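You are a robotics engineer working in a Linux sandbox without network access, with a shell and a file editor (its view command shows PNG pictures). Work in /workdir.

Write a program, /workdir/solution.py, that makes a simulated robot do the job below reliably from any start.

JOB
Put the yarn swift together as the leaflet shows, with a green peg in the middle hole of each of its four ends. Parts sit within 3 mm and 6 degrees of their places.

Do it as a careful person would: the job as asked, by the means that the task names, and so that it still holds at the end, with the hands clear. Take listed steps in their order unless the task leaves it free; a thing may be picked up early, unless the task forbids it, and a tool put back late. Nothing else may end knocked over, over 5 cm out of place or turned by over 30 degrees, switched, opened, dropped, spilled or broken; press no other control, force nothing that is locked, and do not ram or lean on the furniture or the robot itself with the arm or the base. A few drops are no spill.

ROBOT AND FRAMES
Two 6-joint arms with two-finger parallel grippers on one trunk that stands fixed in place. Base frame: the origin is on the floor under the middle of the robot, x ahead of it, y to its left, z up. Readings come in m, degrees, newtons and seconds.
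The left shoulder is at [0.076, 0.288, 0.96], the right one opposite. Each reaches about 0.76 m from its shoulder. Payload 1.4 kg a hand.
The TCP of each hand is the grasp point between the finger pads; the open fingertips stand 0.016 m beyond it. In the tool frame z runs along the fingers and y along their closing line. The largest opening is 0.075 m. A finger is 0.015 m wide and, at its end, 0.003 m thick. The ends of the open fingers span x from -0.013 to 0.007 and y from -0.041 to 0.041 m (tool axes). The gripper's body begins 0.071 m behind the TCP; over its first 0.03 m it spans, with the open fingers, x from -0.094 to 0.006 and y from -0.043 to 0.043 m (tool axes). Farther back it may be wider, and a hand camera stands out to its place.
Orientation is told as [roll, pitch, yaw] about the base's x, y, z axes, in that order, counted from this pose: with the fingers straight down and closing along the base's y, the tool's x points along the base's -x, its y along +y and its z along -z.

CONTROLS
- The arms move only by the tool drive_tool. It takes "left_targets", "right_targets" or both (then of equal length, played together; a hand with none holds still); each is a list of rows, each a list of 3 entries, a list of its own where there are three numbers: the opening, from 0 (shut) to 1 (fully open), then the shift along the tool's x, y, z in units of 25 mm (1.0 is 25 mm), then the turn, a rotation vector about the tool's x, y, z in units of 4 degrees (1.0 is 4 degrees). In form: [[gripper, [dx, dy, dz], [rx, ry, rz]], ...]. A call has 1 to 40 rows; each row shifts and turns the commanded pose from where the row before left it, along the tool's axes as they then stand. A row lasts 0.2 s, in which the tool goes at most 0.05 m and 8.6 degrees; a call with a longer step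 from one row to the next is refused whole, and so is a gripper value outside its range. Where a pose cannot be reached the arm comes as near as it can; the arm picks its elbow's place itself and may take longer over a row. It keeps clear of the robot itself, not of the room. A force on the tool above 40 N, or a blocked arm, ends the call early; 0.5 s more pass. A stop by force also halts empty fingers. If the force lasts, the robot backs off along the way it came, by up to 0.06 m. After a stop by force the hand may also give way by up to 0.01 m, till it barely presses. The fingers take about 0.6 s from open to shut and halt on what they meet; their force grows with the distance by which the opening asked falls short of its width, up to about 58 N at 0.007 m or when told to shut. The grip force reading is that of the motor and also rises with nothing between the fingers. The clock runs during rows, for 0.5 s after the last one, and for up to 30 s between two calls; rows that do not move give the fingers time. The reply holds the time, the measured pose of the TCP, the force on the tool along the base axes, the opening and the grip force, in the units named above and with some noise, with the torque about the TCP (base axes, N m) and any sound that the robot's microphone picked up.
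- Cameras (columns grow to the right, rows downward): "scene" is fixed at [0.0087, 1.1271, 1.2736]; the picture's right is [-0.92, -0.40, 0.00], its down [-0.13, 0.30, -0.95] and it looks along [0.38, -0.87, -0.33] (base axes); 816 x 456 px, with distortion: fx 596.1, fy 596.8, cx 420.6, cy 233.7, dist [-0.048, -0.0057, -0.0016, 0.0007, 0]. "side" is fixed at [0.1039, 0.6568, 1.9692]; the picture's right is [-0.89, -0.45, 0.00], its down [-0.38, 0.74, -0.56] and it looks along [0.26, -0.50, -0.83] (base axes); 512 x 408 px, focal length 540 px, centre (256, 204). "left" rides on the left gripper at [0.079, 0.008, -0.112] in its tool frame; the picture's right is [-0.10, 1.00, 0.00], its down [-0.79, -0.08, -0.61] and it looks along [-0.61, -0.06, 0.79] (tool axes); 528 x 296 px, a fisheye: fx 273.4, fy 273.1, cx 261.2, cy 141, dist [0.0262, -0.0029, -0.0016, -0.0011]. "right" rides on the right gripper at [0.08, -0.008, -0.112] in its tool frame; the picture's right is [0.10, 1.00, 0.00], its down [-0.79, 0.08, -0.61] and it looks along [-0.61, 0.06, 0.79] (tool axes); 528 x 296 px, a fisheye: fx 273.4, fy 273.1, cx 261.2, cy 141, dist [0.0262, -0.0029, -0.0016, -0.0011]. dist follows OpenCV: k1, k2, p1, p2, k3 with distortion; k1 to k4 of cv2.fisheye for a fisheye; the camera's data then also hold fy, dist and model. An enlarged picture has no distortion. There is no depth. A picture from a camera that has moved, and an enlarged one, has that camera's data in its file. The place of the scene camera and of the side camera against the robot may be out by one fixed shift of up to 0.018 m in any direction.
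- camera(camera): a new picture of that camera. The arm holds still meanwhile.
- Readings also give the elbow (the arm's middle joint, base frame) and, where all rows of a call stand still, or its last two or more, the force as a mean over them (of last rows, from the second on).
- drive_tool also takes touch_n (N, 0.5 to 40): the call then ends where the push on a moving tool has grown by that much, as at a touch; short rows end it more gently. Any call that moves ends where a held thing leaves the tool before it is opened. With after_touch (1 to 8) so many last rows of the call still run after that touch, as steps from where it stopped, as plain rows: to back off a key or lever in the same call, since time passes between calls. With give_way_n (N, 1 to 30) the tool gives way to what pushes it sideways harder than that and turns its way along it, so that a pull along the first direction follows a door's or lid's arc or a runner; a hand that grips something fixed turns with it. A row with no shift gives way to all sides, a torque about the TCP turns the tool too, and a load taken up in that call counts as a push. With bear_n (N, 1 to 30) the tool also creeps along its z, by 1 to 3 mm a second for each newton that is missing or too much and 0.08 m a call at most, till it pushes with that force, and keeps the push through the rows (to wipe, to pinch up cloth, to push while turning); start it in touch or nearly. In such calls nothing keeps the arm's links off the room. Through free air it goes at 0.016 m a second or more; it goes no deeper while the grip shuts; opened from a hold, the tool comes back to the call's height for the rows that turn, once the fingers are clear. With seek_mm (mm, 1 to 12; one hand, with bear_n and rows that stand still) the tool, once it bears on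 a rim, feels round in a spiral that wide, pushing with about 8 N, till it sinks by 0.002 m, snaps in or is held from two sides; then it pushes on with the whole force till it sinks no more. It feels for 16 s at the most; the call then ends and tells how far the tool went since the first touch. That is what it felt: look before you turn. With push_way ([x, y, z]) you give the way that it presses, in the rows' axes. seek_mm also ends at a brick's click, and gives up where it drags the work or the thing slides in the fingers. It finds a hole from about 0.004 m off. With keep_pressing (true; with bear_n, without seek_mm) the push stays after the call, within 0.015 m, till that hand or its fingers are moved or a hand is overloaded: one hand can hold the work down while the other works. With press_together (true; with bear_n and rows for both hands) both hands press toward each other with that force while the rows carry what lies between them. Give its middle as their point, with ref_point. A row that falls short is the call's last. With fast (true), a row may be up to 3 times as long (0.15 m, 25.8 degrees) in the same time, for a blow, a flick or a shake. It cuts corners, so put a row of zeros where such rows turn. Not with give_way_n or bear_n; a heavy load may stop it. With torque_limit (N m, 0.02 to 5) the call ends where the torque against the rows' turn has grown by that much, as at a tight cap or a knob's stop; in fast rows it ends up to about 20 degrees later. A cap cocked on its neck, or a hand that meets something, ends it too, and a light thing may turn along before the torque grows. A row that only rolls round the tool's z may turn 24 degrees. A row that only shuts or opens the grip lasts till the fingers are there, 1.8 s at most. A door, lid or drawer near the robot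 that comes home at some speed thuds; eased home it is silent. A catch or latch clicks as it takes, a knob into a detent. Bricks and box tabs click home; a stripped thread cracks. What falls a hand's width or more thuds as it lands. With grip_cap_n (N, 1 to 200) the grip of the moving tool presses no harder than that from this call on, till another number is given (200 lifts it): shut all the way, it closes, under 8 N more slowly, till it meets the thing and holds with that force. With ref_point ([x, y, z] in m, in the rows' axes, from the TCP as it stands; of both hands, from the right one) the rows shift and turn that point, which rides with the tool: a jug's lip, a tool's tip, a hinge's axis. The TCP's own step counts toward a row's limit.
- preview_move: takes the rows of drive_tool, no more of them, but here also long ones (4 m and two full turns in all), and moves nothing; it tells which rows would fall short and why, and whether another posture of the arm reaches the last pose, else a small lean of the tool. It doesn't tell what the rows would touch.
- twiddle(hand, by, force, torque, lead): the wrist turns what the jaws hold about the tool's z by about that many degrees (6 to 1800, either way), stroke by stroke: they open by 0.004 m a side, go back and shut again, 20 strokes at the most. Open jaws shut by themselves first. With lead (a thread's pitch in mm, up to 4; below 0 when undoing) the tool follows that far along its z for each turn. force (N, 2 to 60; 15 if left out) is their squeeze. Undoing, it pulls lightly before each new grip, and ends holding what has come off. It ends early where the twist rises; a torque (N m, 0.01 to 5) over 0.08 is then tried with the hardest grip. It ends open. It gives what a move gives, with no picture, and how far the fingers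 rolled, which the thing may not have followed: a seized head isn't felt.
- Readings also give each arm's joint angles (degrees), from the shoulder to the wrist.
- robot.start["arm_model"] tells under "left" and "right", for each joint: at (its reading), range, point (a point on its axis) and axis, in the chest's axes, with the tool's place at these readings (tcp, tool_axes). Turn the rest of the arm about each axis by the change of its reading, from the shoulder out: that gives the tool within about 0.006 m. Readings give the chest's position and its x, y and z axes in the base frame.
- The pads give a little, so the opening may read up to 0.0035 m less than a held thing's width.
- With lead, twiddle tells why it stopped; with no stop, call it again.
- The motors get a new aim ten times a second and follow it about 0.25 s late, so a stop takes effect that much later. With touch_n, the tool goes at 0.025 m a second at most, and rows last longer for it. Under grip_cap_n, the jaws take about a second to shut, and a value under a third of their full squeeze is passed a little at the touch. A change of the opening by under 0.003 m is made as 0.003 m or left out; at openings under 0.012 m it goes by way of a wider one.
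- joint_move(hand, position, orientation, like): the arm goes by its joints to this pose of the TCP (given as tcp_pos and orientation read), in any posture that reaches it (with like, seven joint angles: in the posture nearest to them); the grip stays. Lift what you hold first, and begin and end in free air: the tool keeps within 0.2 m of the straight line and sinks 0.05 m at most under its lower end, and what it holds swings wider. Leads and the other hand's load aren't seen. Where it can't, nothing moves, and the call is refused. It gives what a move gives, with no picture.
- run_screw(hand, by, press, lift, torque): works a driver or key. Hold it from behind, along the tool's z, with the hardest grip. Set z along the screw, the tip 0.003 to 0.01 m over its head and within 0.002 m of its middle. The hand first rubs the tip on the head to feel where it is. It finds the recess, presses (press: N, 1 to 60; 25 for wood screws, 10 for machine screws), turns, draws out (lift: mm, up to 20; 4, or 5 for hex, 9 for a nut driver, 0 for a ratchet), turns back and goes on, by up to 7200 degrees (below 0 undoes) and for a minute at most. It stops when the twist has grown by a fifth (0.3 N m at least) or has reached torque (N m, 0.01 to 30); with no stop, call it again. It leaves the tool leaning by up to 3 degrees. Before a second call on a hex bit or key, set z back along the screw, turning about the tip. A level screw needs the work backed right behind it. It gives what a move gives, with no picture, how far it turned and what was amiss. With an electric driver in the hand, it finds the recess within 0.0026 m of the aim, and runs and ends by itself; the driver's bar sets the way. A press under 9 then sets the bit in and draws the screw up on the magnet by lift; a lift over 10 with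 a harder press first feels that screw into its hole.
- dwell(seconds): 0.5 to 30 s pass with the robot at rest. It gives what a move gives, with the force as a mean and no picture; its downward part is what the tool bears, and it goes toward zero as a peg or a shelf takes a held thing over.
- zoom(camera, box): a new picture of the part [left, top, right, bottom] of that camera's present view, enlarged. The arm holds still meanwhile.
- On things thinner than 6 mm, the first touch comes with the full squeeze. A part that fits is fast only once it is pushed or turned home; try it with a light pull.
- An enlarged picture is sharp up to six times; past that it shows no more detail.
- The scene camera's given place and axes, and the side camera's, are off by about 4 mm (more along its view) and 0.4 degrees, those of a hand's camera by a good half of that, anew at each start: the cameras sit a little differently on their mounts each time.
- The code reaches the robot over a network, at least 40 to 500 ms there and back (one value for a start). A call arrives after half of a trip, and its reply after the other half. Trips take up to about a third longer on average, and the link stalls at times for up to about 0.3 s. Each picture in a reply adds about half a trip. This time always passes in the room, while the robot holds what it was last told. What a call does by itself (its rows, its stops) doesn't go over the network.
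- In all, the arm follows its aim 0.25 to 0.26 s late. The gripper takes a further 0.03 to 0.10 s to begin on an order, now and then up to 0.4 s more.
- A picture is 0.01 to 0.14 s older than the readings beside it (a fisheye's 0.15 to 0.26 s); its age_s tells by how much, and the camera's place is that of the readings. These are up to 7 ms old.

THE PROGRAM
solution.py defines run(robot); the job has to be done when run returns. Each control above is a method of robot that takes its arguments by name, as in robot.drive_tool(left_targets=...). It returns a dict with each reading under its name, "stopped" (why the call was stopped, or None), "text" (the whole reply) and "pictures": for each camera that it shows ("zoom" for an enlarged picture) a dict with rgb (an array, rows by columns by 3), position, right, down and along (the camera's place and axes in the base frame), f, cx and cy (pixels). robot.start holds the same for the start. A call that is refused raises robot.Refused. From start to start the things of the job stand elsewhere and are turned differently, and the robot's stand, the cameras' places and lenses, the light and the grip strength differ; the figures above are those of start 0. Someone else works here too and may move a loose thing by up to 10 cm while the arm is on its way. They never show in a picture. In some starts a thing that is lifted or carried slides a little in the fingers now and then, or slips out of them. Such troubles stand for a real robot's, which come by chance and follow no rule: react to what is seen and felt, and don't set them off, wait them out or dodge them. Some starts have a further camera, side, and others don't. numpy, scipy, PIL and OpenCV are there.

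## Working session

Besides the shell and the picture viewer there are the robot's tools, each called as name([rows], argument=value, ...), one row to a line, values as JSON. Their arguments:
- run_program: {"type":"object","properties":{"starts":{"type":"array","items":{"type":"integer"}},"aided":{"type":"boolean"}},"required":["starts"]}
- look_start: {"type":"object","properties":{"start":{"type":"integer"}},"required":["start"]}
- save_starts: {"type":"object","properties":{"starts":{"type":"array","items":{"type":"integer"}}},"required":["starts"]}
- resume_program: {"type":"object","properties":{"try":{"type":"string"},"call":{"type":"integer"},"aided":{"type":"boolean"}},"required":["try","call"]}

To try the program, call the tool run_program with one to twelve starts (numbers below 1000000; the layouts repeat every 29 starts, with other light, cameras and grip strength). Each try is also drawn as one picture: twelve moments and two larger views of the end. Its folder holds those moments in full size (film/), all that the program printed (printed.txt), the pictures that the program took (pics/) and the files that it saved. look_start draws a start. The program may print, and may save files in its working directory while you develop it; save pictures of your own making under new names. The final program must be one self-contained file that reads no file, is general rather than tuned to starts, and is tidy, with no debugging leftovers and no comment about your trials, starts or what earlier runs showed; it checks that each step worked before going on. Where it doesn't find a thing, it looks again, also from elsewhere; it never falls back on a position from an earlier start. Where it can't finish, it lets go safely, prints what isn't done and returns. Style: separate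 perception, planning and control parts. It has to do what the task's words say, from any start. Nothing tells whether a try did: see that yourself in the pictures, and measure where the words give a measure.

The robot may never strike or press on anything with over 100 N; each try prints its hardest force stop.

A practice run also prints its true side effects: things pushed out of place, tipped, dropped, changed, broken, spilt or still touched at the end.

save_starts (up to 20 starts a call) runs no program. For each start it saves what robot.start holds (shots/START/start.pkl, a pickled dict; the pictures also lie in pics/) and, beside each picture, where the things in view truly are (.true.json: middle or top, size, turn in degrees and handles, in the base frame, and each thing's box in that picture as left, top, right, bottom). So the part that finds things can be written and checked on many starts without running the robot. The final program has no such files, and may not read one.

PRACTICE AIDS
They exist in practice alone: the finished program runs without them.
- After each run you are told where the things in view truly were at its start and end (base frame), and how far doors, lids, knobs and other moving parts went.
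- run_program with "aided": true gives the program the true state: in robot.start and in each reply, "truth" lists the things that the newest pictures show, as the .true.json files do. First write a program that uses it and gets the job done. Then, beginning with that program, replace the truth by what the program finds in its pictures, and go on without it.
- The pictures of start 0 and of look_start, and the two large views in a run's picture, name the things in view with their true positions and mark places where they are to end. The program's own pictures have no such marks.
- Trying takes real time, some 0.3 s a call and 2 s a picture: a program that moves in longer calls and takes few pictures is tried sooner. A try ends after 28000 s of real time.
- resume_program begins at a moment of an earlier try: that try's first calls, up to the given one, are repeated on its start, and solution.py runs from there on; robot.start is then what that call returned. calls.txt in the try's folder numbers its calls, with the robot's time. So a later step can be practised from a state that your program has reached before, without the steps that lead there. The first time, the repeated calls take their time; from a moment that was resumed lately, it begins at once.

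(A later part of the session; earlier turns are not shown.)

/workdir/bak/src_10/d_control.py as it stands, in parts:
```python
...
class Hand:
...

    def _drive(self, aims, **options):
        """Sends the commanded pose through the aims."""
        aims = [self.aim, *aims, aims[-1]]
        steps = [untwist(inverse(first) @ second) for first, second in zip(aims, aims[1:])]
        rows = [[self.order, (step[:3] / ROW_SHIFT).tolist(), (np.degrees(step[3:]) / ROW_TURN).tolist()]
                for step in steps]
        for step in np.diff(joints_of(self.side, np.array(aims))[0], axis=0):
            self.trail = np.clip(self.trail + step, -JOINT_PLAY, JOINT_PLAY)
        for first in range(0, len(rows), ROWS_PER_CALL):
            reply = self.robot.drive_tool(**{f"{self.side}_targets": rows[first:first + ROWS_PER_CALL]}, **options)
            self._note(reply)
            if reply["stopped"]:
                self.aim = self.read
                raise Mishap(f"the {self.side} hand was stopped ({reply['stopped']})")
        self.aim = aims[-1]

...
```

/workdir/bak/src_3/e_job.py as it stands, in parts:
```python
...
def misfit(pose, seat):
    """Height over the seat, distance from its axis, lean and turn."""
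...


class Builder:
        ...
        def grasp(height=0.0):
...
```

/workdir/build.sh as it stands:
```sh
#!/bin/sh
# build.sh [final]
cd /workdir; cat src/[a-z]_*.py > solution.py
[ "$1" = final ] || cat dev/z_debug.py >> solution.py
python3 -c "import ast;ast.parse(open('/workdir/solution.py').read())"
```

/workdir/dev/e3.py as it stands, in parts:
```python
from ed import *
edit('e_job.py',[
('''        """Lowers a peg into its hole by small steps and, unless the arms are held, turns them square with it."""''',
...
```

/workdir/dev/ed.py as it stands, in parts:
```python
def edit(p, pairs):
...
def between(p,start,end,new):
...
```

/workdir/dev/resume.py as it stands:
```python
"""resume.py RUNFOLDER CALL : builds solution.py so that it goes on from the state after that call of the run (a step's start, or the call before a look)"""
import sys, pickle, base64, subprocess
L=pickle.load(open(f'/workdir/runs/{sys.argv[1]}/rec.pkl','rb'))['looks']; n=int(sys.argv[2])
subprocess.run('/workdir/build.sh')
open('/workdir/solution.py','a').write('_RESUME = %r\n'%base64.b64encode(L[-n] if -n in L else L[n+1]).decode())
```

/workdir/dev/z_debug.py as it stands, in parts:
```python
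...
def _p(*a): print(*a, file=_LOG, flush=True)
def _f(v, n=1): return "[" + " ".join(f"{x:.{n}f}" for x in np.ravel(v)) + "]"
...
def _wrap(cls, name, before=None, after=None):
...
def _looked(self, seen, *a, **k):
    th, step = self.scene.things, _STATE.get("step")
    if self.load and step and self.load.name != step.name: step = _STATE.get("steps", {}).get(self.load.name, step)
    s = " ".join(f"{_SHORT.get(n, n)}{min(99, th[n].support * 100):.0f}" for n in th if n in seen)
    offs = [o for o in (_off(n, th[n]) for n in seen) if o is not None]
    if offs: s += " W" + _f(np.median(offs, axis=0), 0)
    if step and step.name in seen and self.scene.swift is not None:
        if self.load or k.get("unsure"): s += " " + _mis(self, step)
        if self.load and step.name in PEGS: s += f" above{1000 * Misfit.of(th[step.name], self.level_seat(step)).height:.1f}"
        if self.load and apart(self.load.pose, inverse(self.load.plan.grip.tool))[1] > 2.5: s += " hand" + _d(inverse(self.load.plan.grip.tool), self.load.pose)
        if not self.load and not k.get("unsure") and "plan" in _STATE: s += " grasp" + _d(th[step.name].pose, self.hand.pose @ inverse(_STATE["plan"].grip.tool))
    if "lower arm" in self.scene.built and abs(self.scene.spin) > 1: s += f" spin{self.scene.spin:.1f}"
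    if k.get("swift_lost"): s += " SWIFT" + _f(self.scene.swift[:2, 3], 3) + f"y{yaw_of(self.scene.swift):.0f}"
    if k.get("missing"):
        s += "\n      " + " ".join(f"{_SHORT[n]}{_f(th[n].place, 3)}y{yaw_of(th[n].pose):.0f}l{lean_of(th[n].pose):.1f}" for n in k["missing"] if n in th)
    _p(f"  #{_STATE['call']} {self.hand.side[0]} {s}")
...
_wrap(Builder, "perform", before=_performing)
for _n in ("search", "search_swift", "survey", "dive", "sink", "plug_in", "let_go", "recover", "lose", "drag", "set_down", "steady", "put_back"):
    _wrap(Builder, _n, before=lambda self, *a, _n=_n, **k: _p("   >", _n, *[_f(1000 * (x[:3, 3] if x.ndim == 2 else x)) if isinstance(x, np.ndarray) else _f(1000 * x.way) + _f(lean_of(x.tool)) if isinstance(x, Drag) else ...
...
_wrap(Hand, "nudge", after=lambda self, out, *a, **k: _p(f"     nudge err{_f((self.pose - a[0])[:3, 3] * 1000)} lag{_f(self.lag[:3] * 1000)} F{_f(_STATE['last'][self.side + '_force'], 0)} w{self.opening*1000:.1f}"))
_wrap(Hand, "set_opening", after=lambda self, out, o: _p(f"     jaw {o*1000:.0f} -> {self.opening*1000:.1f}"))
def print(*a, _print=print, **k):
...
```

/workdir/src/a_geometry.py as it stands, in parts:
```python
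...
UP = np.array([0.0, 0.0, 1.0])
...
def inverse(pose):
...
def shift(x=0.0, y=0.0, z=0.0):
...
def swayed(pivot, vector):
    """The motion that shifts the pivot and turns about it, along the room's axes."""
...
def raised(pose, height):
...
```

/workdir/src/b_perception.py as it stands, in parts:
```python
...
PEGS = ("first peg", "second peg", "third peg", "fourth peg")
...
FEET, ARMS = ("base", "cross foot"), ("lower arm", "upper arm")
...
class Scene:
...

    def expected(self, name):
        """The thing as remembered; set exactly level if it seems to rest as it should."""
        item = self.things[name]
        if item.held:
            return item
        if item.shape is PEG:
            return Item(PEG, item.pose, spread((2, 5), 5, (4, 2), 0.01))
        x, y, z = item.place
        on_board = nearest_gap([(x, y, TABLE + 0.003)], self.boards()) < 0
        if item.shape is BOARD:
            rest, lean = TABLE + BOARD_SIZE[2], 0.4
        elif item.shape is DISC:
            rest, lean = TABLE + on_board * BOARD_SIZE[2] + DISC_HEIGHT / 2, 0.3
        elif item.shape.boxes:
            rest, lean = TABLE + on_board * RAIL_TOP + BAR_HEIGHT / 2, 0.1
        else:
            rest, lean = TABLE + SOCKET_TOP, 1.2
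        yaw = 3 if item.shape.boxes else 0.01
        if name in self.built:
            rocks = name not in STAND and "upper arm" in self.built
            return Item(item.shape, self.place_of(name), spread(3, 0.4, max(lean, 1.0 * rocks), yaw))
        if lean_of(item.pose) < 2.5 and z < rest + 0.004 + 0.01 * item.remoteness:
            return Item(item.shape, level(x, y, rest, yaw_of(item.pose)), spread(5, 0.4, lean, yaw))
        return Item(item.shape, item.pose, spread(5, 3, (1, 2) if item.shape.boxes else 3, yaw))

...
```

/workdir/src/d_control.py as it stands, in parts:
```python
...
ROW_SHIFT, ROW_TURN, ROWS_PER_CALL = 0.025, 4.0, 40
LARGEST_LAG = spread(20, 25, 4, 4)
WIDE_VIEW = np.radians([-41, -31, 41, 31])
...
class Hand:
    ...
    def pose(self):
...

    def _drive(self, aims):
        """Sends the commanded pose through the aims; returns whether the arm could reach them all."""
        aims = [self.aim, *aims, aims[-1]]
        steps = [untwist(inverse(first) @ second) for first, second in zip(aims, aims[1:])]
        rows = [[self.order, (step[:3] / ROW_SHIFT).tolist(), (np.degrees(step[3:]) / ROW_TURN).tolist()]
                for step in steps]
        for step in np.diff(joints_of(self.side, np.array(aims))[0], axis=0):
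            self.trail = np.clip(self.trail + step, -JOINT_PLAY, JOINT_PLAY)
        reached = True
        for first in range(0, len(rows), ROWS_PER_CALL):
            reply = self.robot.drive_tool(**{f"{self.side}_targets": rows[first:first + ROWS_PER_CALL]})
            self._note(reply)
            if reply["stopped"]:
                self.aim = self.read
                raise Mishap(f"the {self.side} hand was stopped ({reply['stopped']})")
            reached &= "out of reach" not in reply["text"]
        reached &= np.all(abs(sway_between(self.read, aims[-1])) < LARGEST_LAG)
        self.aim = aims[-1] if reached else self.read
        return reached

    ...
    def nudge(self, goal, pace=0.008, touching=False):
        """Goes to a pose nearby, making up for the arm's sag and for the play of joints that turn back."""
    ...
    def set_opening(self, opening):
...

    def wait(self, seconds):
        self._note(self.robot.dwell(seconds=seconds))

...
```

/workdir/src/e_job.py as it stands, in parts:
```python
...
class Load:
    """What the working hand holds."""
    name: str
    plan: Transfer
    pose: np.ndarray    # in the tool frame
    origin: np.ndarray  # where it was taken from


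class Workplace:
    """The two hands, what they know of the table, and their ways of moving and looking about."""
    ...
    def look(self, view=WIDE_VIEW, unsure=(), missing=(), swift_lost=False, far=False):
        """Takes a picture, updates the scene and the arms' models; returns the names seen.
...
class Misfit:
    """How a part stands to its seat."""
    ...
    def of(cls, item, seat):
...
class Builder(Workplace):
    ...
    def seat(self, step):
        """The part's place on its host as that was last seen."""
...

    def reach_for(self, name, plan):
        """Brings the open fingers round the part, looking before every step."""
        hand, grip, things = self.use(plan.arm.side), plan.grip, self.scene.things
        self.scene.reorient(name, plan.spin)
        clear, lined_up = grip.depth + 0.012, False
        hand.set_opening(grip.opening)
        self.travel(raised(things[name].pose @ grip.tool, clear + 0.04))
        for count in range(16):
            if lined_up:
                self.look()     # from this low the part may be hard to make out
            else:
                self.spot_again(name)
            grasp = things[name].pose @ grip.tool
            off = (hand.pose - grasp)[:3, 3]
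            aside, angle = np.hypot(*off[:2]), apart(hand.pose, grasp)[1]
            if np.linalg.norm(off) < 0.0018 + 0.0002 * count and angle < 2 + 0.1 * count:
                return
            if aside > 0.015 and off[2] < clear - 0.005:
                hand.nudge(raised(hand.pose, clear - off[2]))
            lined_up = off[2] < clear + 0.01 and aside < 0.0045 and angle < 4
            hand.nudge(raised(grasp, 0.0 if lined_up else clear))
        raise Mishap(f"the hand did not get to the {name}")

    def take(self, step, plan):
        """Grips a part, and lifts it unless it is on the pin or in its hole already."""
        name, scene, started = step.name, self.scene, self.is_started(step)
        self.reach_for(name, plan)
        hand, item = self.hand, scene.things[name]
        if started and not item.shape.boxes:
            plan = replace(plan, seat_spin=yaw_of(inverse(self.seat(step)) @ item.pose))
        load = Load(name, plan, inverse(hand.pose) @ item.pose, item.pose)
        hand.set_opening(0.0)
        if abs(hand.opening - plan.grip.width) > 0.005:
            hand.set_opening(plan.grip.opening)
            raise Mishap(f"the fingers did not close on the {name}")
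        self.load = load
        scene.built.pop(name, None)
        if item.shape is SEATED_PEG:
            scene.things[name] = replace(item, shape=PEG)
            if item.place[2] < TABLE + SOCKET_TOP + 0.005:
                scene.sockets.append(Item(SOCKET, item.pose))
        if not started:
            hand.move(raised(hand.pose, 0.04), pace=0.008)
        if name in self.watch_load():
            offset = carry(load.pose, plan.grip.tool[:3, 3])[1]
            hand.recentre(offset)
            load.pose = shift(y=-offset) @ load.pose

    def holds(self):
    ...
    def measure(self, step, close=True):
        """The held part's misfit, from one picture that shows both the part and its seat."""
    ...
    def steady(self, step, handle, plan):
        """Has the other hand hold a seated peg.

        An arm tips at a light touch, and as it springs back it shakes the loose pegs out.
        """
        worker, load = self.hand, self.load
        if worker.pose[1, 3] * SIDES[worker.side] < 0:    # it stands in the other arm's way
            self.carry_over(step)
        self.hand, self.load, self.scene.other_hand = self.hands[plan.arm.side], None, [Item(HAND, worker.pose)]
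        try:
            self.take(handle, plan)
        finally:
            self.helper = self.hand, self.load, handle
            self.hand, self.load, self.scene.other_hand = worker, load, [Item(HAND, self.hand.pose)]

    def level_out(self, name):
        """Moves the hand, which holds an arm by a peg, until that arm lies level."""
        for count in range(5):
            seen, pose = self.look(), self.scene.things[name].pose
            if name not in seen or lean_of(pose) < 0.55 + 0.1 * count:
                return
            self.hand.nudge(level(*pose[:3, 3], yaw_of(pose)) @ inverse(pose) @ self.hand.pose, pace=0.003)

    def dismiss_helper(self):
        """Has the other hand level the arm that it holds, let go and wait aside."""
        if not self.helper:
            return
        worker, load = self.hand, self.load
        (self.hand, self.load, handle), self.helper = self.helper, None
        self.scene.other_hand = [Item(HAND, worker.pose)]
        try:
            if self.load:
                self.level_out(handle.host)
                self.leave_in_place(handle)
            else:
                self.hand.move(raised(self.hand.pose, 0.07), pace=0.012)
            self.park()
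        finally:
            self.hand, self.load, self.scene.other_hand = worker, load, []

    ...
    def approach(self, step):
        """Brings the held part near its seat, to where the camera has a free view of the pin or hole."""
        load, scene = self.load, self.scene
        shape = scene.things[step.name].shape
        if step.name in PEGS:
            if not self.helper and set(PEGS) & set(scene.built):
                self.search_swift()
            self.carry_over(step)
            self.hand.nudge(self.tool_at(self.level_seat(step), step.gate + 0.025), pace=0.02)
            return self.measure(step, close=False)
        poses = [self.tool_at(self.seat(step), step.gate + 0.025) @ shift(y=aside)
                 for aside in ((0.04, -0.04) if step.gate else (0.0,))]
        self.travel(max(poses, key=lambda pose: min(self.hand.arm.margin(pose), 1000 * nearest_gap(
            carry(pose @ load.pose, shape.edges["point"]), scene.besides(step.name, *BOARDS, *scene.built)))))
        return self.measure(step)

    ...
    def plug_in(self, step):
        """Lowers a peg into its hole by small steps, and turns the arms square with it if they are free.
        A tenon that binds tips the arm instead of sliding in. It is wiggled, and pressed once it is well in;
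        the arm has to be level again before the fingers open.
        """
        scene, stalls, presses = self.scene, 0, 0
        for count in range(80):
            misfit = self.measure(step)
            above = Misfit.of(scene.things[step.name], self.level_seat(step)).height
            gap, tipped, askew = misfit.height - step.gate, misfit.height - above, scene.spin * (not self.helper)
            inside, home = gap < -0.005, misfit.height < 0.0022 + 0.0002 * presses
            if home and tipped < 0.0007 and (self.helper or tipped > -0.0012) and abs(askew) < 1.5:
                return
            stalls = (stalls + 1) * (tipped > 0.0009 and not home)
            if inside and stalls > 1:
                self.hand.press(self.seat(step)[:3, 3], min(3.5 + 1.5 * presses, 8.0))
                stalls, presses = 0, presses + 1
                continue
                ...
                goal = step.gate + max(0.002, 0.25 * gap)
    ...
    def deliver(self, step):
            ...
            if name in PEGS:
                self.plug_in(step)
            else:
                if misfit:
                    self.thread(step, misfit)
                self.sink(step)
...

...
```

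```bash
cd /workdir; cp -r src bak/src_13; cat dev/ed.py; sed -n 316,336p src/e_job.py; python3 - <<'E'
import sys; sys.path.insert(0,'dev')
from ed import *
edit('d_control.py',[
('''    def _drive(self, aims):
''','''    def _drive(self, aims, **options):
'''),
('''rows[first:first + ROWS_PER_CALL]})''','''rows[first:first + ROWS_PER_CALL]}, **options)'''),
('''    def wait(self, seconds):''','''    def shut_softly(self):
        """Closes the fingers slowly until they touch, and only then squeezes."""
        self.order = 0.0
        for force in (SOFT_GRIP, FULL_GRIP):
            self._drive([self.aim], grip_cap_n=force)

    def wait(self, seconds):'''),
('''LARGEST_LAG =''','''SOFT_GRIP, FULL_GRIP = 3, 200
LARGEST_LAG ='''),
])
edit('e_job.py',[
('''    origin: np.ndarray  # where it was taken from
''','''    origin: np.ndarray  # where it was taken from
    slopes: dict = field(default_factory=dict)  # of the swift's arms, as this hand saw them before it touched them
    seated: float = 0.0     # the height over its place that it seems to have when it rests there
'''),
('''    def reach_for(self, name, plan):
        """Brings the open fingers round the part, looking before every step."""''',
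'''    def reach_for(self, name, plan, exactly):
        """Brings the open fingers round the part, looking before every step."""'''),
('''            if np.linalg.norm(off) < 0.0018 + 0.0002 * count and angle < 2 + 0.1 * count:
                return
''','''            centred = abs(off @ grasp[:3, 1]) < 0.0007 and abs(hand.pose - grasp)[2, 1] < np.radians(0.8)
            if np.linalg.norm(off) < 0.0018 + 0.0002 * count and angle < 2 + 0.1 * count:
                if centred or not exactly or count > 9:
                    return
'''),
('''        self.reach_for(name, plan)
''','''        self.reach_for(name, plan, exactly=started)
'''),
('''        load = Load(name, plan, inverse(hand.pose) @ item.pose, item.pose)
        hand.set_opening(0.0)
''','''        load = Load(name, plan, inverse(hand.pose) @ item.pose, item.pose, scene.slopes())
        if started:
            hand.shut_softly()
        else:
            hand.set_opening(0.0)
'''),
('''            load.pose = shift(y=-offset) @ load.pose
''','''            load.pose = shift(y=-offset) @ load.pose
'''),
('''            self.take(handle, plan)
        finally:''','''            self.take(handle, plan)
            self.load.seated = Misfit.of(self.scene.things[handle.name], self.seat(handle)).height
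        finally:'''),
('''                self.level_out(handle.host)
''','''                self.ease_off(handle)
'''),
('''            inside, home = gap < -0.005, misfit.height < 0.0022 + 0.0002 * presses
''','''            inside, home = gap < -0.005, misfit.height < 0.0022 + 0.0002 * presses
            if gap > 0.001 and tipped < 0.001:
                self.load.slopes = scene.slopes()
'''),
('''                self.plug_in(step)
''','''                self.plug_in(step)
                if not self.helper:
                    self.ease_off(step)
'''),
])
between('e_job.py','    def level_out(self, name):','    def dismiss_helper(self):','''    def ease_off(self, step):
        """Moves a held peg in its hole until it hangs just clear of its arm and the arms lie as they did at rest.

        Arms that drop back level, even by half a degree, can shake the loose pegs out.
        """
        scene, load = self.scene, self.load
        for count in range(10):
            seen = self.look()
            tilt = sum((slope - load.slopes[name] for name, slope in scene.slopes().items() if name in seen), 0 * UP)
            lift = Misfit.of(scene.things[step.name], self.seat(step)).height - load.seated
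            if np.linalg.norm(tilt) < np.radians(0.14 + 0.015 * count) and lift < 0.0018 + 0.0002 * count:
                return
            levelled = swayed(scene.things["disc"].place, np.r_[0, 0, 0, np.cross(UP, tilt)]) @ self.hand.pose
            self.hand.nudge(raised(levelled, 0.0009 - lift), pace=0.002)

''')
edit('b_perception.py',[
('''    def expected(self, name):''','''    def slopes(self):
        """For each arm on the pin, the way in which it rises and how steeply."""
        return {name: self.things[name].pose[:3, 0] * self.things[name].pose[2, 0] for name in ARMS if name in self.built}

    def expected(self, name):'''),
])
E
grep -n "def ease_off" -A18 src/e_job.py
```

```text
def edit(p, pairs):
    p='/workdir/src/'+p; s=open(p).read()
    for a,b in pairs:
        assert s.count(a)==1,(p,s.count(a),a[:70])
        s=s.replace(a,b)
    open(p,'w').write(s)
def between(p,start,end,new):
    p='/workdir/src/'+p; s=open(p).read(); a=s.index(start); b=s.index(end,a) if end else len(s)
    open(p,'w').write(s[:a]+new+s[b:])

    def fetch(self, step):
        """Takes a part for fitting or, if it lies badly for that, brings it to lie better."""
        name, scene, seats, started = step.name, self.scene, self.seats(step), self.is_started(step)
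        scene.settle(name)
        takes = ways_to_take(self.arms, scene.things[name], scene.besides(name), fitting=False)
        plans = not started and self.steadied(step, takes)
        plan = plans[0] if plans else plan_transfer(takes, seats, scene.besides(name))
        if not started and (not plan or plan.cost > CLASH):
            if scene.things[name].remoteness > NEAR_VIEW and name not in scene.lost:
                return self.lose(name, scene.things[name].place)    # so that it is looked at from nearer
            relay = plan_relay(self.arms, scene, name, takes, seats)
            if relay:
                self.take(step, relay[1])
                return self.set_down(relay[0])
        if plan:
            return self.take(step, plan)
        drag = plan_drag(self.arms, scene, name)
        if not drag:
            raise Unfinished(f"the {name} is out of reach")
        self.drag(name, drag)
382:    def ease_off(self, step):
383-        """Moves a held peg in its hole until it hangs just clear of its arm and the arms lie as they did at rest.
384-
385-        Arms that drop back level, even by half a degree, can shake the loose pegs out.
386-        """
387-        scene, load = self.scene, self.load
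388-        for count in range(10):
389-            seen = self.look()
390-            tilt = sum((slope - load.slopes[name] for name, slope in scene.slopes().items() if name in seen), 0 * UP)
391-            lift = Misfit.of(scene.things[step.name], self.seat(step)).height - load.seated
392-            if np.linalg.norm(tilt) < np.radians(0.14 + 0.015 * count) and lift < 0.0018 + 0.0002 * count:
393-                return
394-            levelled = swayed(scene.things["disc"].place, np.r_[0, 0, 0, np.cross(UP, tilt)]) @ self.hand.pose
395-            self.hand.nudge(raised(levelled, 0.0009 - lift), pace=0.002)
396-
397-    def dismiss_helper(self):
398-        """Has the other hand level the arm that it holds, let go and wait aside."""
399-        if not self.helper:
400-            return
```

```bash
cd /workdir; python3 - <<'E'
import sys; sys.path.insert(0,'dev')
from ed import *
edit('e_job.py',[
('''            if gap > 0.001 and tipped < 0.001:
                self.load.slopes = scene.slopes()
''',''),
('''            return self.measure(step, close=False)
''','''            misfit, load.slopes = self.measure(step, close=False), scene.slopes()
            return misfit
'''),
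])
p='dev/z_debug.py'; s=open(p).read()
s=s.replace('''    if "lower arm" in self.scene.built and abs(self.scene.spin) > 1''','''    if self.load and getattr(self.load, "slopes", None) and self.load.name in PEGS:
        s += " dt" + _f([np.degrees((v - self.load.slopes[n]) @ th[n].pose[:3, 0]) if n in seen else 9 for n, v in self.scene.slopes().items()], 2)
    if "lower arm" in self.scene.built and abs(self.scene.spin) > 1''')
s=s.replace('"steady", "put_back"):','"steady", "put_back", "ease_off"):')
s=s.replace('''_wrap(Hand, "set_opening"''','''_wrap(Hand, "shut_softly", after=lambda self, out: _p(f"     jaw soft -> {self.opening*1000:.1f}"))
_wrap(Hand, "set_opening"''')
open(p,'w').write(s)
E
./build.sh; python3 dev/lint.py; grep "^STEP" runs/050_start103/trace.txt | cut -c1-60; python3 dev/resume.py 050_start103 201
```

```text
unused: []
STEP base #12 seat [0.360 0.015 0.749] yaw 90 errors [0.0 -0
STEP cross foot #36 seat [0.363 0.017 0.749] yaw 180 errors 
STEP disc #69 seat [0.362 0.017 0.764] yaw 90 errors [0.0 -0
STEP lower arm #140 seat [0.363 0.018 0.779] yaw 90 errors [
STEP upper arm #166 seat [0.364 0.018 0.780] yaw -180 errors
STEP second peg #199 seat [0.362 0.124 0.788] yaw 90 errors 
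STEP third peg #231 seat [0.258 0.019 0.788] yaw -180 errors
STEP first peg #319 seat [0.468 0.019 0.788] yaw 180 errors 
STEP fourth peg #375 seat [0.362 -0.087 0.787] yaw 89 errorsTraceback (most recent call last):
  File "/workdir/dev/resume.py", line 5, in <module>
    open('/workdir/solution.py','a').write('_RESUME = %r\n'%base64.b64encode(L[-n] if -n in L else L[n+1]).decode())
                                                                                                   ~^^^^^
KeyError: 202
```

```bash
cd /workdir; python3 dev/resume.py 050_start103 199
```

```text
(no output)
```

resume_program(try="runs/050_start103", call=199, aided=true)

```text
start 103: the program ran to its end; ended at 589 s after 216 calls; force stops 0; side effects: none; picture: runs/053_start103/film.png
truly, at the start (base frame, m): swift base middle [0.466, 0.01, 0.77], turned -158.0 degrees; dark cross foot middle [0.402, 0.288, 0.763], turned 5.0 degrees; bearing disc middle [0.549, -0.11, 0.746], turned 18.0 degrees; swift arm middle [0.503, 0.375, 0.762], turned -1.0 degrees; swift arm middle [0.389, 0.448, 0.763], turned 5.0 degrees; green yarn peg middle [0.305, -0.205, 0.798], turned -90.0 degrees; green yarn peg middle [0.305, -0.305, 0.798], turned -90.0 degrees; green yarn peg middle [0.405, -0.205, 0.798], turned -90.0 degrees; green yarn peg middle [0.405, -0.305, 0.798], turned -90.0 degrees; swift peg board middle [0.405, -0.265, 0.752], turned -90.0 degrees; swift bar board middle [0.396, 0.368, 0.747], turned -85.0 degrees
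truly, at the end (base frame, m): swift base middle [0.363, 0.018, 0.77], turned -90.0 degrees; dark cross foot middle [0.364, 0.017, 0.749], turned 0.0 degrees; bearing disc middle [0.364, 0.018, 0.764], turned 4.0 degrees; swift arm middle [0.364, 0.018, 0.779], turned -91.0 degrees; swift arm middle [0.364, 0.017, 0.779], turned 0.0 degrees; green yarn peg middle [0.259, 0.018, 0.822], turned 14.0 degrees; green yarn peg middle [0.362, -0.088, 0.822], turned -59.0 degrees; green yarn peg middle [0.365, 0.123, 0.822], turned -46.0 degrees; green yarn peg middle [0.469, 0.017, 0.822], turned -46.0 degrees; swift bar board middle [0.396, 0.368, 0.747], turned -85.0 degrees; closet door middle [0.277, -0.666, 1.056], slid to 0.88 (shut 0.0, open 0.88); swift peg board middle [0.404, -0.265, 0.752], turned -90.0 degrees
truly, parts that move: closet door slides from 0 (shut) to 880 (open) mm: 880 at the start, 880 to 880 on the way, 880 at the end
The yarn swift is together.
```

```bash
cd /workdir; ls runs | tail -3; grep -n -A7 "ease_off\|jaw soft" runs/053_start103/trace.txt | cut -c1-170 | head -90
```

```text
051_start101
052_start87
053_start103
31:   > ease_off
32-  #32 r p299 lo99 up99 W[-1 2] h0.1 m[-0.1 -0.2] l0.4 t0.0 above1.0 dt[-0.03 -0.18]
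33-     nudge err[-0.3 -0.2 -0.7] lag[0.6 1.7 -0.5] F[-0 0 -1] w15.0
34-  #34 r p299 lo99 up99 W[-0 1] h0.2 m[-0.1 0.1] l0.4 t0.0 above1.1 dt[-0.03 -0.14]
35-   > let_go
36-     jaw 40 -> 39.8
37-  #37 r ba82 p299 lo99 W[-0 1] h1.5 m[-0.9 0.1] l0.5 t0.0
38-STEP third peg #37 seat [0.258 0.019 0.788] yaw 180 errors [0.0 -0.3 0.2 0.2 -0.6 1.3][1 5 3] [-0.1 0.0 0.1 1.5 -0.4 -0.5][6 -1 0]
--
60:     jaw soft -> 14.6
61-  #61 l ba88 ft95 lo99 up97 W[-1 1] dt[0.02 -0.03]
62-     nudge err[0.7 1.6 1.2] lag[0.9 1.3 1.5] F[-0 0 0] w15.0
63-  #64 r ba98 p394 ft82 lo99 up99 W[0 1] h40.9 m[2.6 -0.4] l0.8 t0.0 above41.2 dt[0.23 0.19]
64-   > plug_in
65-  #65 r ba97 p395 lo99 up99 W[1 1] h40.6 m[2.8 -0.3] l1.0 t0.0 above41.1 dt[-0.12 0.09]
66-     nudge err[-0.3 -1.0 -0.2] lag[-0.1 0.2 0.2] F[-0 1 1] w15.0
67-  #67 r ba92 p380 lo93 up99 W[0 0] h22.8 m[-1.7 0.5] l0.3 t0.0 above22.8 dt[-0.18 -0.15]
--
88:   > ease_off
89-  #88 l ba83 p299 ft90 lo98 up98 W[-1 1] h0.4 m[-0.5 0.2] l0.2 t0.0 above0.1 dt[-0.04 0.04]
90-     nudge err[0.8 -0.4 1.3] lag[0.6 -0.7 2.2] F[-1 1 1] w14.6
91-  #90 l ba82 p299 ft99 lo98 up98 W[-0 1] h0.4 m[-0.0 0.1] l0.4 t0.0 above-0.2 dt[-0.17 0.02]
92-     nudge err[0.1 -0.3 0.2] lag[0.3 -0.7 1.1] F[1 0 2] w14.6
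93-  #92 l ba87 p299 ft99 lo98 up99 W[-1 1] h0.3 m[-0.1 0.3] l1.2 t0.0 above-1.6 dt[-0.97 -0.08]
94-     nudge err[0.1 -0.4 0.7] lag[0.6 -0.6 1.3] F[-0 1 1] w14.6
95-  #94 l ba88 p299 ft99 lo99 up99 W[-1 0] h0.4 m[-0.1 0.5] l1.7 t0.0 above-0.8 dt[-0.45 -0.01]
--
121:     jaw soft -> 14.6
122-  #122 l ba94 p387 ft85 lo95 up97 W[1 1] h-0.1 m[-1.0 -0.2] l0.3 t0.0 above-0.2 dt[0.06 -0.14] spin-1.0
123-     nudge err[0.6 2.9 0.3] lag[0.8 2.3 -0.5] F[-0 -0 0] w15.0
124-  #125 r p199 p299 lo82 up99 W[0 1] h40.3 m[1.4 0.1] l0.2 t0.0 above40.4 dt[0.43 -0.16]
125-   > plug_in
126-  #126 r p195 up99 W[0 1] h40.5 m[1.4 0.0] l0.3 t0.0 above40.6 dt[9.00 -0.19]
127-     nudge err[-0.8 -0.8 -0.1] lag[-0.0 0.2 -0.7] F[0 -1 -1] w15.0
128-  #128 r p188 up99 W[1 0] h22.5 m[-1.1 0.1] l0.4 t0.0 above22.6 dt[9.00 -0.14]
--
153:   > ease_off
154-  #153 l ba88 p199 p380 ft85 lo97 up97 W[0 0] h-0.8 m[-4.2 0.2] l3.2 t0.0 above-1.0 hand[-2.4 0.1 -0.3][0.2 3.2 -0.1] dt[0.10 -0.23]
155-     nudge err[0.2 -1.7 2.0] lag[-1.1 -2.0 2.6] F[-0 1 -1] w14.6
156-  #155 l ba90 p197 p392 ft86 lo99 up98 W[1 0] h3.2 m[-4.2 0.7] l3.5 t0.0 above3.2 hand[-2.2 0.2 0.9][0.5 3.6 -0.1] dt[0.08 -0.12]
157-     nudge err[0.0 -1.3 0.4] lag[-1.2 -1.8 1.6] F[-0 0 1] w14.6
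158-  #157 l ba91 p194 p384 ft84 lo97 up98 W[1 1] h0.8 m[-1.7 -0.1] l1.6 t0.0 above0.8 dt[0.12 -0.10]
159-   > let_go
160-     jaw 40 -> 39.4
--
180:     jaw soft -> 14.6
181-  #181 l ba94 p199 p299 ft99 lo99 up96 W[0 2] h-0.2 m[-1.2 0.3] l1.1 t0.0 above-0.8 dt[-0.24 -0.02]
182-     nudge err[0.4 0.7 1.2] lag[2.5 1.0 0.2] F[0 -0 1] w14.6
183-  #184 r ba94 p399 p498 ft94 lo99 up99 W[-1 2] h42.1 m[3.0 -0.4] l0.5 t0.0 above42.5 dt[-0.61 -0.08]
184-   > plug_in
185-  #185 r ba87 p498 ft99 lo99 up99 W[-0 2] h42.1 m[2.7 -0.4] l0.6 t0.0 above42.4 dt[0.01 0.00]
186-     nudge err[0.3 0.8 -1.2] lag[1.7 0.9 -1.4] F[0 1 -0] w14.6
187-  #187 r ba87 p498 ft96 lo99 up89 W[0 1] h22.2 m[0.8 0.6] l0.1 t0.0 above22.5 dt[0.05 0.17]
--
206:   > ease_off
207-  #206 l ba81 p199 p299 ft99 lo99 up96 W[-1 1] h-0.1 m[-1.0 0.3] l1.1 t0.0 above-0.8 dt[-0.20 0.01]
208-     nudge err[0.5 -0.7 0.3] lag[0.2 -0.4 2.5] F[-0 -0 -0] w14.6
209-  #208 l ba91 p199 p299 ft99 lo97 up99 W[-1 1] h0.9 m[-0.0 0.1] l0.5 t0.0 above0.7 dt[0.04 -0.11]
210-   > let_go
211-     jaw 40 -> 39.8
212-  #212 r ba91 p199 p299 p399 p490 ft89 lo99 up97 W[-1 1] h0.4 m[-0.5 -0.3] l0.1 t0.0
213-  #215 r ba91 p199 p299 p399 p499 ft83 lo96 up97 W[-0 1] h0.5 m[-0.3 -0.2] l0.2 t0.0
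```

```bash
cd /workdir; sed -n 52,112p runs/053_start103/trace.txt | cut -c1-170; sed -n 112,160p runs/053_start103/trace.txt | cut -c1-170
```

```text
   > steady left tilt 10 spin 255
TAKE second peg #51 t=351.9 left tilt 10 x0 spins 255 255 cost 0 at [0.362 0.124 0.788]
     jaw 40 -> 39.4
  #54 l ba82 p292 ft88 lo98 up95 W[-1 2]
     nudge err[-0.6 0.3 1.6] lag[-1.9 0.1 2.6] F[1 0 1] w39.4
  #56 l ba89 p299 ft99 lo98 up97 W[-2 1]
     nudge err[-0.3 -0.3 1.6] lag[-0.8 -0.3 1.4] F[-1 -1 0] w39.4
  #58 l ba88 p296 ft99 lo99 up96 W[-1 1]
     jaw soft -> 14.6
  #61 l ba88 ft95 lo99 up97 W[-1 1] dt[0.02 -0.03]
     nudge err[0.7 1.6 1.2] lag[0.9 1.3 1.5] F[-0 0 0] w15.0
  #64 r ba98 p394 ft82 lo99 up99 W[0 1] h40.9 m[2.6 -0.4] l0.8 t0.0 above41.2 dt[0.23 0.19]
   > plug_in
  #65 r ba97 p395 lo99 up99 W[1 1] h40.6 m[2.8 -0.3] l1.0 t0.0 above41.1 dt[-0.12 0.09]
     nudge err[-0.3 -1.0 -0.2] lag[-0.1 0.2 0.2] F[-0 1 1] w15.0
  #67 r ba92 p380 lo93 up99 W[0 0] h22.8 m[-1.7 0.5] l0.3 t0.0 above22.8 dt[-0.18 -0.15]
     nudge err[-1.2 0.7 0.1] lag[-0.4 1.8 0.4] F[-0 -1 0] w15.0
  #69 r ba95 p383 lo96 up99 W[0 1] h19.1 m[-0.3 0.4] l0.2 t0.0 above19.2 dt[-0.26 -0.12]
     nudge err[-0.3 1.3 0.4] lag[-0.0 1.7 0.3] F[0 -0 1] w15.0
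  #71 r ba92 p390 lo96 up98 W[-1 1] h17.1 m[0.9 -1.0] l0.5 t0.0 above16.0 dt[-0.24 -0.90]
     nudge err[-1.1 1.5 0.2] lag[-0.3 1.0 0.2] F[0 0 0] w15.0
  #73 r ba90 p392 lo99 up99 W[-0 1] h15.8 m[0.1 0.1] l0.4 t0.0 above16.0 dt[-0.20 -0.04]
     nudge err[-0.8 -0.1 -0.4] lag[-0.2 0.0 0.1] F[0 0 0] w15.0
  #75 r ba92 p396 lo99 up99 W[0 1] h14.6 m[-0.7 0.1] l0.2 t0.0 above14.7 dt[-0.20 -0.15]
     nudge err[-0.9 0.9 0.1] lag[0.2 0.5 0.3] F[0 0 0] w15.0
  #77 r ba95 p396 lo99 up99 W[0 1] h11.9 m[-0.2 0.2] l0.1 t0.0 above12.0 dt[-0.19 -0.10]
     nudge err[-0.2 -0.5 0.1] lag[0.4 0.2 -0.1] F[0 -0 -0] w15.0
  #79 r ba92 p393 lo98 up99 W[-0 1] h9.0 m[-0.8 -0.0] l0.4 t0.0 above8.9 dt[-0.22 -0.25]
     nudge err[-0.4 0.3 -0.3] lag[0.4 1.0 0.2] F[-0 0 1] w15.0
  #81 r ba95 p394 lo99 up98 W[0 1] h5.7 m[-0.4 0.3] l0.1 t0.0 above5.7 dt[-0.19 -0.17]
     nudge err[-1.1 0.7 -0.4] lag[0.1 1.4 0.4] F[0 -0 0] w15.0
  #83 r ba93 p386 lo98 up98 W[-0 1] h2.2 m[-0.9 0.1] l0.3 t0.0 above2.2 dt[-0.18 -0.16]
     nudge err[-0.4 0.7 0.5] lag[0.4 1.3 0.7] F[1 -0 0] w15.0
  #85 r ba93 p393 lo98 up98 W[-0 1] h0.1 m[3.8 0.4] l3.2 t0.0 above0.1 hand[1.7 0.3 -3.2][0.5 -2.9 -0.2] dt[-0.24 -0.14]
   > let_go
     jaw 40 -> 40.1
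   > ease_off
  #88 l ba83 p299 ft90 lo98 up98 W[-1 1] h0.4 m[-0.5 0.2] l0.2 t0.0 above0.1 dt[-0.04 0.04]
     nudge err[0.8 -0.4 1.3] lag[0.6 -0.7 2.2] F[-1 1 1] w14.6
  #90 l ba82 p299 ft99 lo98 up98 W[-0 1] h0.4 m[-0.0 0.1] l0.4 t0.0 above-0.2 dt[-0.17 0.02]
     nudge err[0.1 -0.3 0.2] lag[0.3 -0.7 1.1] F[1 0 2] w14.6
  #92 l ba87 p299 ft99 lo98 up99 W[-1 1] h0.3 m[-0.1 0.3] l1.2 t0.0 above-1.6 dt[-0.97 -0.08]
     nudge err[0.1 -0.4 0.7] lag[0.6 -0.6 1.3] F[-0 1 1] w14.6
  #94 l ba88 p299 ft99 lo99 up99 W[-1 0] h0.4 m[-0.1 0.5] l1.7 t0.0 above-0.8 dt[-0.45 -0.01]
     nudge err[0.7 -0.1 1.2] lag[0.6 -0.5 1.0] F[-2 1 0] w14.6
  #96 l ba80 p299 ft99 lo99 up99 W[-1 1] h0.3 m[0.0 0.4] l1.8 t0.0 above-0.4 dt[-0.22 0.03]
     nudge err[1.4 -1.0 1.6] lag[0.2 -0.8 -0.0] F[-1 2 1] w14.6
  #98 l ba77 p299 ft79 lo98 up99 W[-1 1] h0.2 m[0.1 0.4] l1.8 t0.0 above0.0 dt[0.02 -0.01] spin-1.0
   > let_go
     jaw 40 -> 39.4
  #102 r ba91 p299 p399 lo99 up99 W[-0 1] h-0.2 m[1.0 0.2] l0.6 t0.0
STEP first peg #102 seat [0.468 0.018 0.787] yaw 180 errors [0.0 -0.3 0.2 0.2 -0.6 1.3][1 5 3] [-0.0 0.0 0.2 1.4 -0.5 -0.5][6 -0 1]
TAKE first peg #102 t=421.4 right tilt 28 x0 spins 0 225 cost 4 at [0.404 -0.305 0.764]
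     jaw 40 -> 40.1
  #105 r p195 W[-2 -2] grasp[0.4 0.4 102.3][1.3 -0.4 0.1]
     nudge err[0.3 0.8 1.6] lag[1.1 1.8 3.1] F[0 0 1] w40.1
  #107 r p198 W[-1 -1] grasp[-0.3 -1.7 64.2][0.3 -0.0 0.1]
     nudge err[-1.7 1.1 0.1] lag[0.7 1.6 1.6] F[0 1 2] w40.1
  #109 r p198 p495 W[-1 -0] grasp[-1.3 0.0 0.2][-0.3 0.4 -0.0]
     jaw 0 -> 15.0
  #112 r p199 p499 W[-0 -0] h12.2 m[-67.0 -322.6] l0.5 t0.0 above12.0 dt[9.00 9.00]
  #112 r p199 p499 W[-0 -0] h12.2 m[-67.0 -322.6] l0.5 t0.0 above12.0 dt[9.00 9.00]
   > steady left tilt 35 spin 120
TAKE third peg #112 t=438.0 left tilt 35 x0 spins 120 120 cost 2 at [0.258 0.020 0.788]
     jaw 40 -> 39.4
  #115 l ba76 p399 ft99 lo99 up99 W[-0 1] spin-1.1
     nudge err[0.1 -2.7 2.6] lag[-0.9 -1.8 3.7] F[1 -1 1] w39.4
  #117 l ba84 p399 ft93 lo97 up99 W[0 1] spin-1.0
     nudge err[0.2 -0.7 1.9] lag[-1.1 -0.8 2.2] F[-0 1 0] w39.4
  #119 l ba89 p383 ft84 lo94 up98 W[0 1] spin-1.0
     jaw soft -> 14.6
  #122 l ba94 p387 ft85 lo95 up97 W[1 1] h-0.1 m[-1.0 -0.2] l0.3 t0.0 above-0.2 dt[0.06 -0.14] spin-1.0
     nudge err[0.6 2.9 0.3] lag[0.8 2.3 -0.5] F[-0 -0 0] w15.0
  #125 r p199 p299 lo82 up99 W[0 1] h40.3 m[1.4 0.1] l0.2 t0.0 above40.4 dt[0.43 -0.16]
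   > plug_in
  #126 r p195 up99 W[0 1] h40.5 m[1.4 0.0] l0.3 t0.0 above40.6 dt[9.00 -0.19]
     nudge err[-0.8 -0.8 -0.1] lag[-0.0 0.2 -0.7] F[0 -1 -1] w15.0
  #128 r p188 up99 W[1 0] h22.5 m[-1.1 0.1] l0.4 t0.0 above22.6 dt[9.00 -0.14]
     nudge err[-1.1 0.4 -0.6] lag[0.0 1.5 -0.5] F[-1 -0 -0] w15.0
  #130 r p183 up99 W[1 1] h18.3 m[-0.7 -0.2] l0.4 t0.0 above18.4 dt[9.00 -0.12]
     nudge err[0.3 0.5 -1.8] lag[0.4 1.5 0.1] F[0 -1 -1] w15.0
  #132 r p189 up99 W[1 1] h17.1 m[1.2 -0.5] l0.4 t0.0 above17.3 dt[9.00 -0.16]
     nudge err[-1.1 1.0 1.1] lag[-0.4 1.4 1.4] F[4 2 -0] w15.0
  #134 r p188 up99 W[1 1] h16.7 m[-0.2 1.2] l0.2 t0.0 above16.9 dt[9.00 -0.19]
     nudge err[-0.1 -0.4 0.6] lag[0.2 1.0 0.2] F[-1 0 0] w15.0
  #136 r p188 up99 W[1 0] h16.4 m[-0.1 -1.3] l0.3 t0.0 above16.5 dt[9.00 -0.12]
     nudge err[-0.4 1.1 0.6] lag[0.0 1.7 -0.3] F[-1 -1 -0] w15.0
  #138 r p188 up99 W[0 1] h16.2 m[0.3 0.6] l0.2 t0.0 above16.1 dt[9.00 -0.07]
     nudge err[-0.7 0.9 -0.1] lag[0.2 1.1 -1.0] F[0 0 -0] w15.0
  #140 r p192 up99 W[-0 1] h15.2 m[0.1 -0.3] l0.2 t0.0 above15.1 dt[9.00 -0.08]
     nudge err[-0.2 0.1 0.1] lag[0.6 0.8 -0.9] F[-1 0 -0] w15.0
  #142 r p190 up99 W[-0 0] h14.2 m[-0.0 -0.2] l0.2 t0.0 above14.2 dt[9.00 -0.10]
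     nudge err[-0.5 1.0 1.0] lag[0.2 1.4 -1.1] F[-1 -1 0] w15.0
  #144 r p190 up99 W[-0 1] h12.5 m[0.2 -0.1] l0.1 t0.0 above12.4 dt[9.00 -0.10]
     nudge err[-0.8 0.7 -0.9] lag[0.1 1.1 -2.2] F[-0 -0 1] w15.0
  #146 r p198 up99 W[-0 1] h8.3 m[-0.1 -0.1] l0.4 t0.0 above8.4 dt[9.00 -0.13]
     nudge err[-0.2 0.3 -1.9] lag[0.1 1.0 -1.3] F[0 0 -1] w15.0
  #148 r p198 up99 W[1 0] h3.5 m[-0.1 0.1] l0.1 t0.0 above3.6 dt[9.00 -0.12]
     nudge err[-0.5 0.4 0.7] lag[-0.4 1.1 -0.2] F[0 -0 -0] w15.0
  #150 r p196 up99 W[1 1] h1.9 m[-0.2 0.0] l0.2 t0.0 above1.8 dt[9.00 -0.06]
   > let_go
     jaw 40 -> 40.1
   > ease_off
  #153 l ba88 p199 p380 ft85 lo97 up97 W[0 0] h-0.8 m[-4.2 0.2] l3.2 t0.0 above-1.0 hand[-2.4 0.1 -0.3][0.2 3.2 -0.1] dt[0.10 -0.23]
     nudge err[0.2 -1.7 2.0] lag[-1.1 -2.0 2.6] F[-0 1 -1] w14.6
  #155 l ba90 p197 p392 ft86 lo99 up98 W[1 0] h3.2 m[-4.2 0.7] l3.5 t0.0 above3.2 hand[-2.2 0.2 0.9][0.5 3.6 -0.1] dt[0.08 -0.12]
     nudge err[0.0 -1.3 0.4] lag[-1.2 -1.8 1.6] F[-0 0 1] w14.6
  #157 l ba91 p194 p384 ft84 lo97 up98 W[1 1] h0.8 m[-1.7 -0.1] l1.6 t0.0 above0.8 dt[0.12 -0.10]
   > let_go
     jaw 40 -> 39.4
```

```bash
cd /workdir/dev; python3 relook.py runs/../../workdir/runs/053_start103 83 85 153 61 2>&1 | tail -5 || true; python3 relook.py s103 83 85 153 61 155 157
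```

```text
                                                        ~~~~~~~~~^^^^^^^^^^^^^^^^^^^^^^^^^^^
  File "/workdir/dev/relook.py", line 3, in folder_of
    def folder_of(a): return a if os.path.isdir(a) else sorted(glob.glob(f'/workdir/runs/*_start{a}'))[-1]
                                                        ~~~~~~~~~~~~~~~~~~~~~~~~~~~~~~~~~~~~~~~~~~~~~~^^^^
IndexError: list index out of range
83 ['base', 'lower arm', 'third peg', 'upper arm'] 5 0.86/110 | 0.86/110 | 0.86/110 | 0.93/55 0.86/110 1.00/20 0.98/108 0.97/198 0.00/1 | 0.93/55 0.86/110 0.98/108 0.98/198
85 ['base', 'lower arm', 'third peg', 'upper arm'] 20 0.75/110 | 0.25/90 | 0.39/95 | 0.93/87 | 0.95/52 0.93/87 1.00/20 0.98/107 0.97/196 0.00/1 | 0.93/56 0.93/87 0.98/107 0.98/196
153 ['base', 'cross foot', 'first peg', 'lower arm', 'third peg', 'upper arm'] 5 0.86/79 | 0.80/80 | 0.87/80 | 0.87/101 0.99/191 0.80/80 0.85/89 0.97/194 0.97/382 0.00/2 | 0.88/102 0.99/191 0.80/80 0.85/89 0.97/194 0.97/383
61 ['base', 'cross foot', 'lower arm', 'upper arm'] 40 0.09/157 | 0.53/30 | 0.46/33 | 0.14/48 | 0.88/132 0.30/66 0.95/84 1.00/353 0.97/209 1.00/8 | 0.88/132 0.95/84 0.99/353 0.97/209
155 ['base', 'cross foot', 'first peg', 'lower arm', 'third peg', 'upper arm'] 4 0.82/107 | 0.92/105 | 0.90/103 0.97/191 0.92/105 0.86/89 0.99/206 0.98/379 0.00/2 | 0.90/103 0.97/191 0.92/105 0.86/89 0.99/206 0.98/379
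157 ['base', 'cross foot', 'first peg', 'lower arm', 'third peg', 'upper arm'] 4 0.90/102 | 0.86/103 | 0.91/100 0.94/191 0.84/103 0.84/88 0.97/198 0.98/377 0.00/3 | 0.91/101 0.94/191 0.84/103 0.84/88 0.97/198 0.98/378
```

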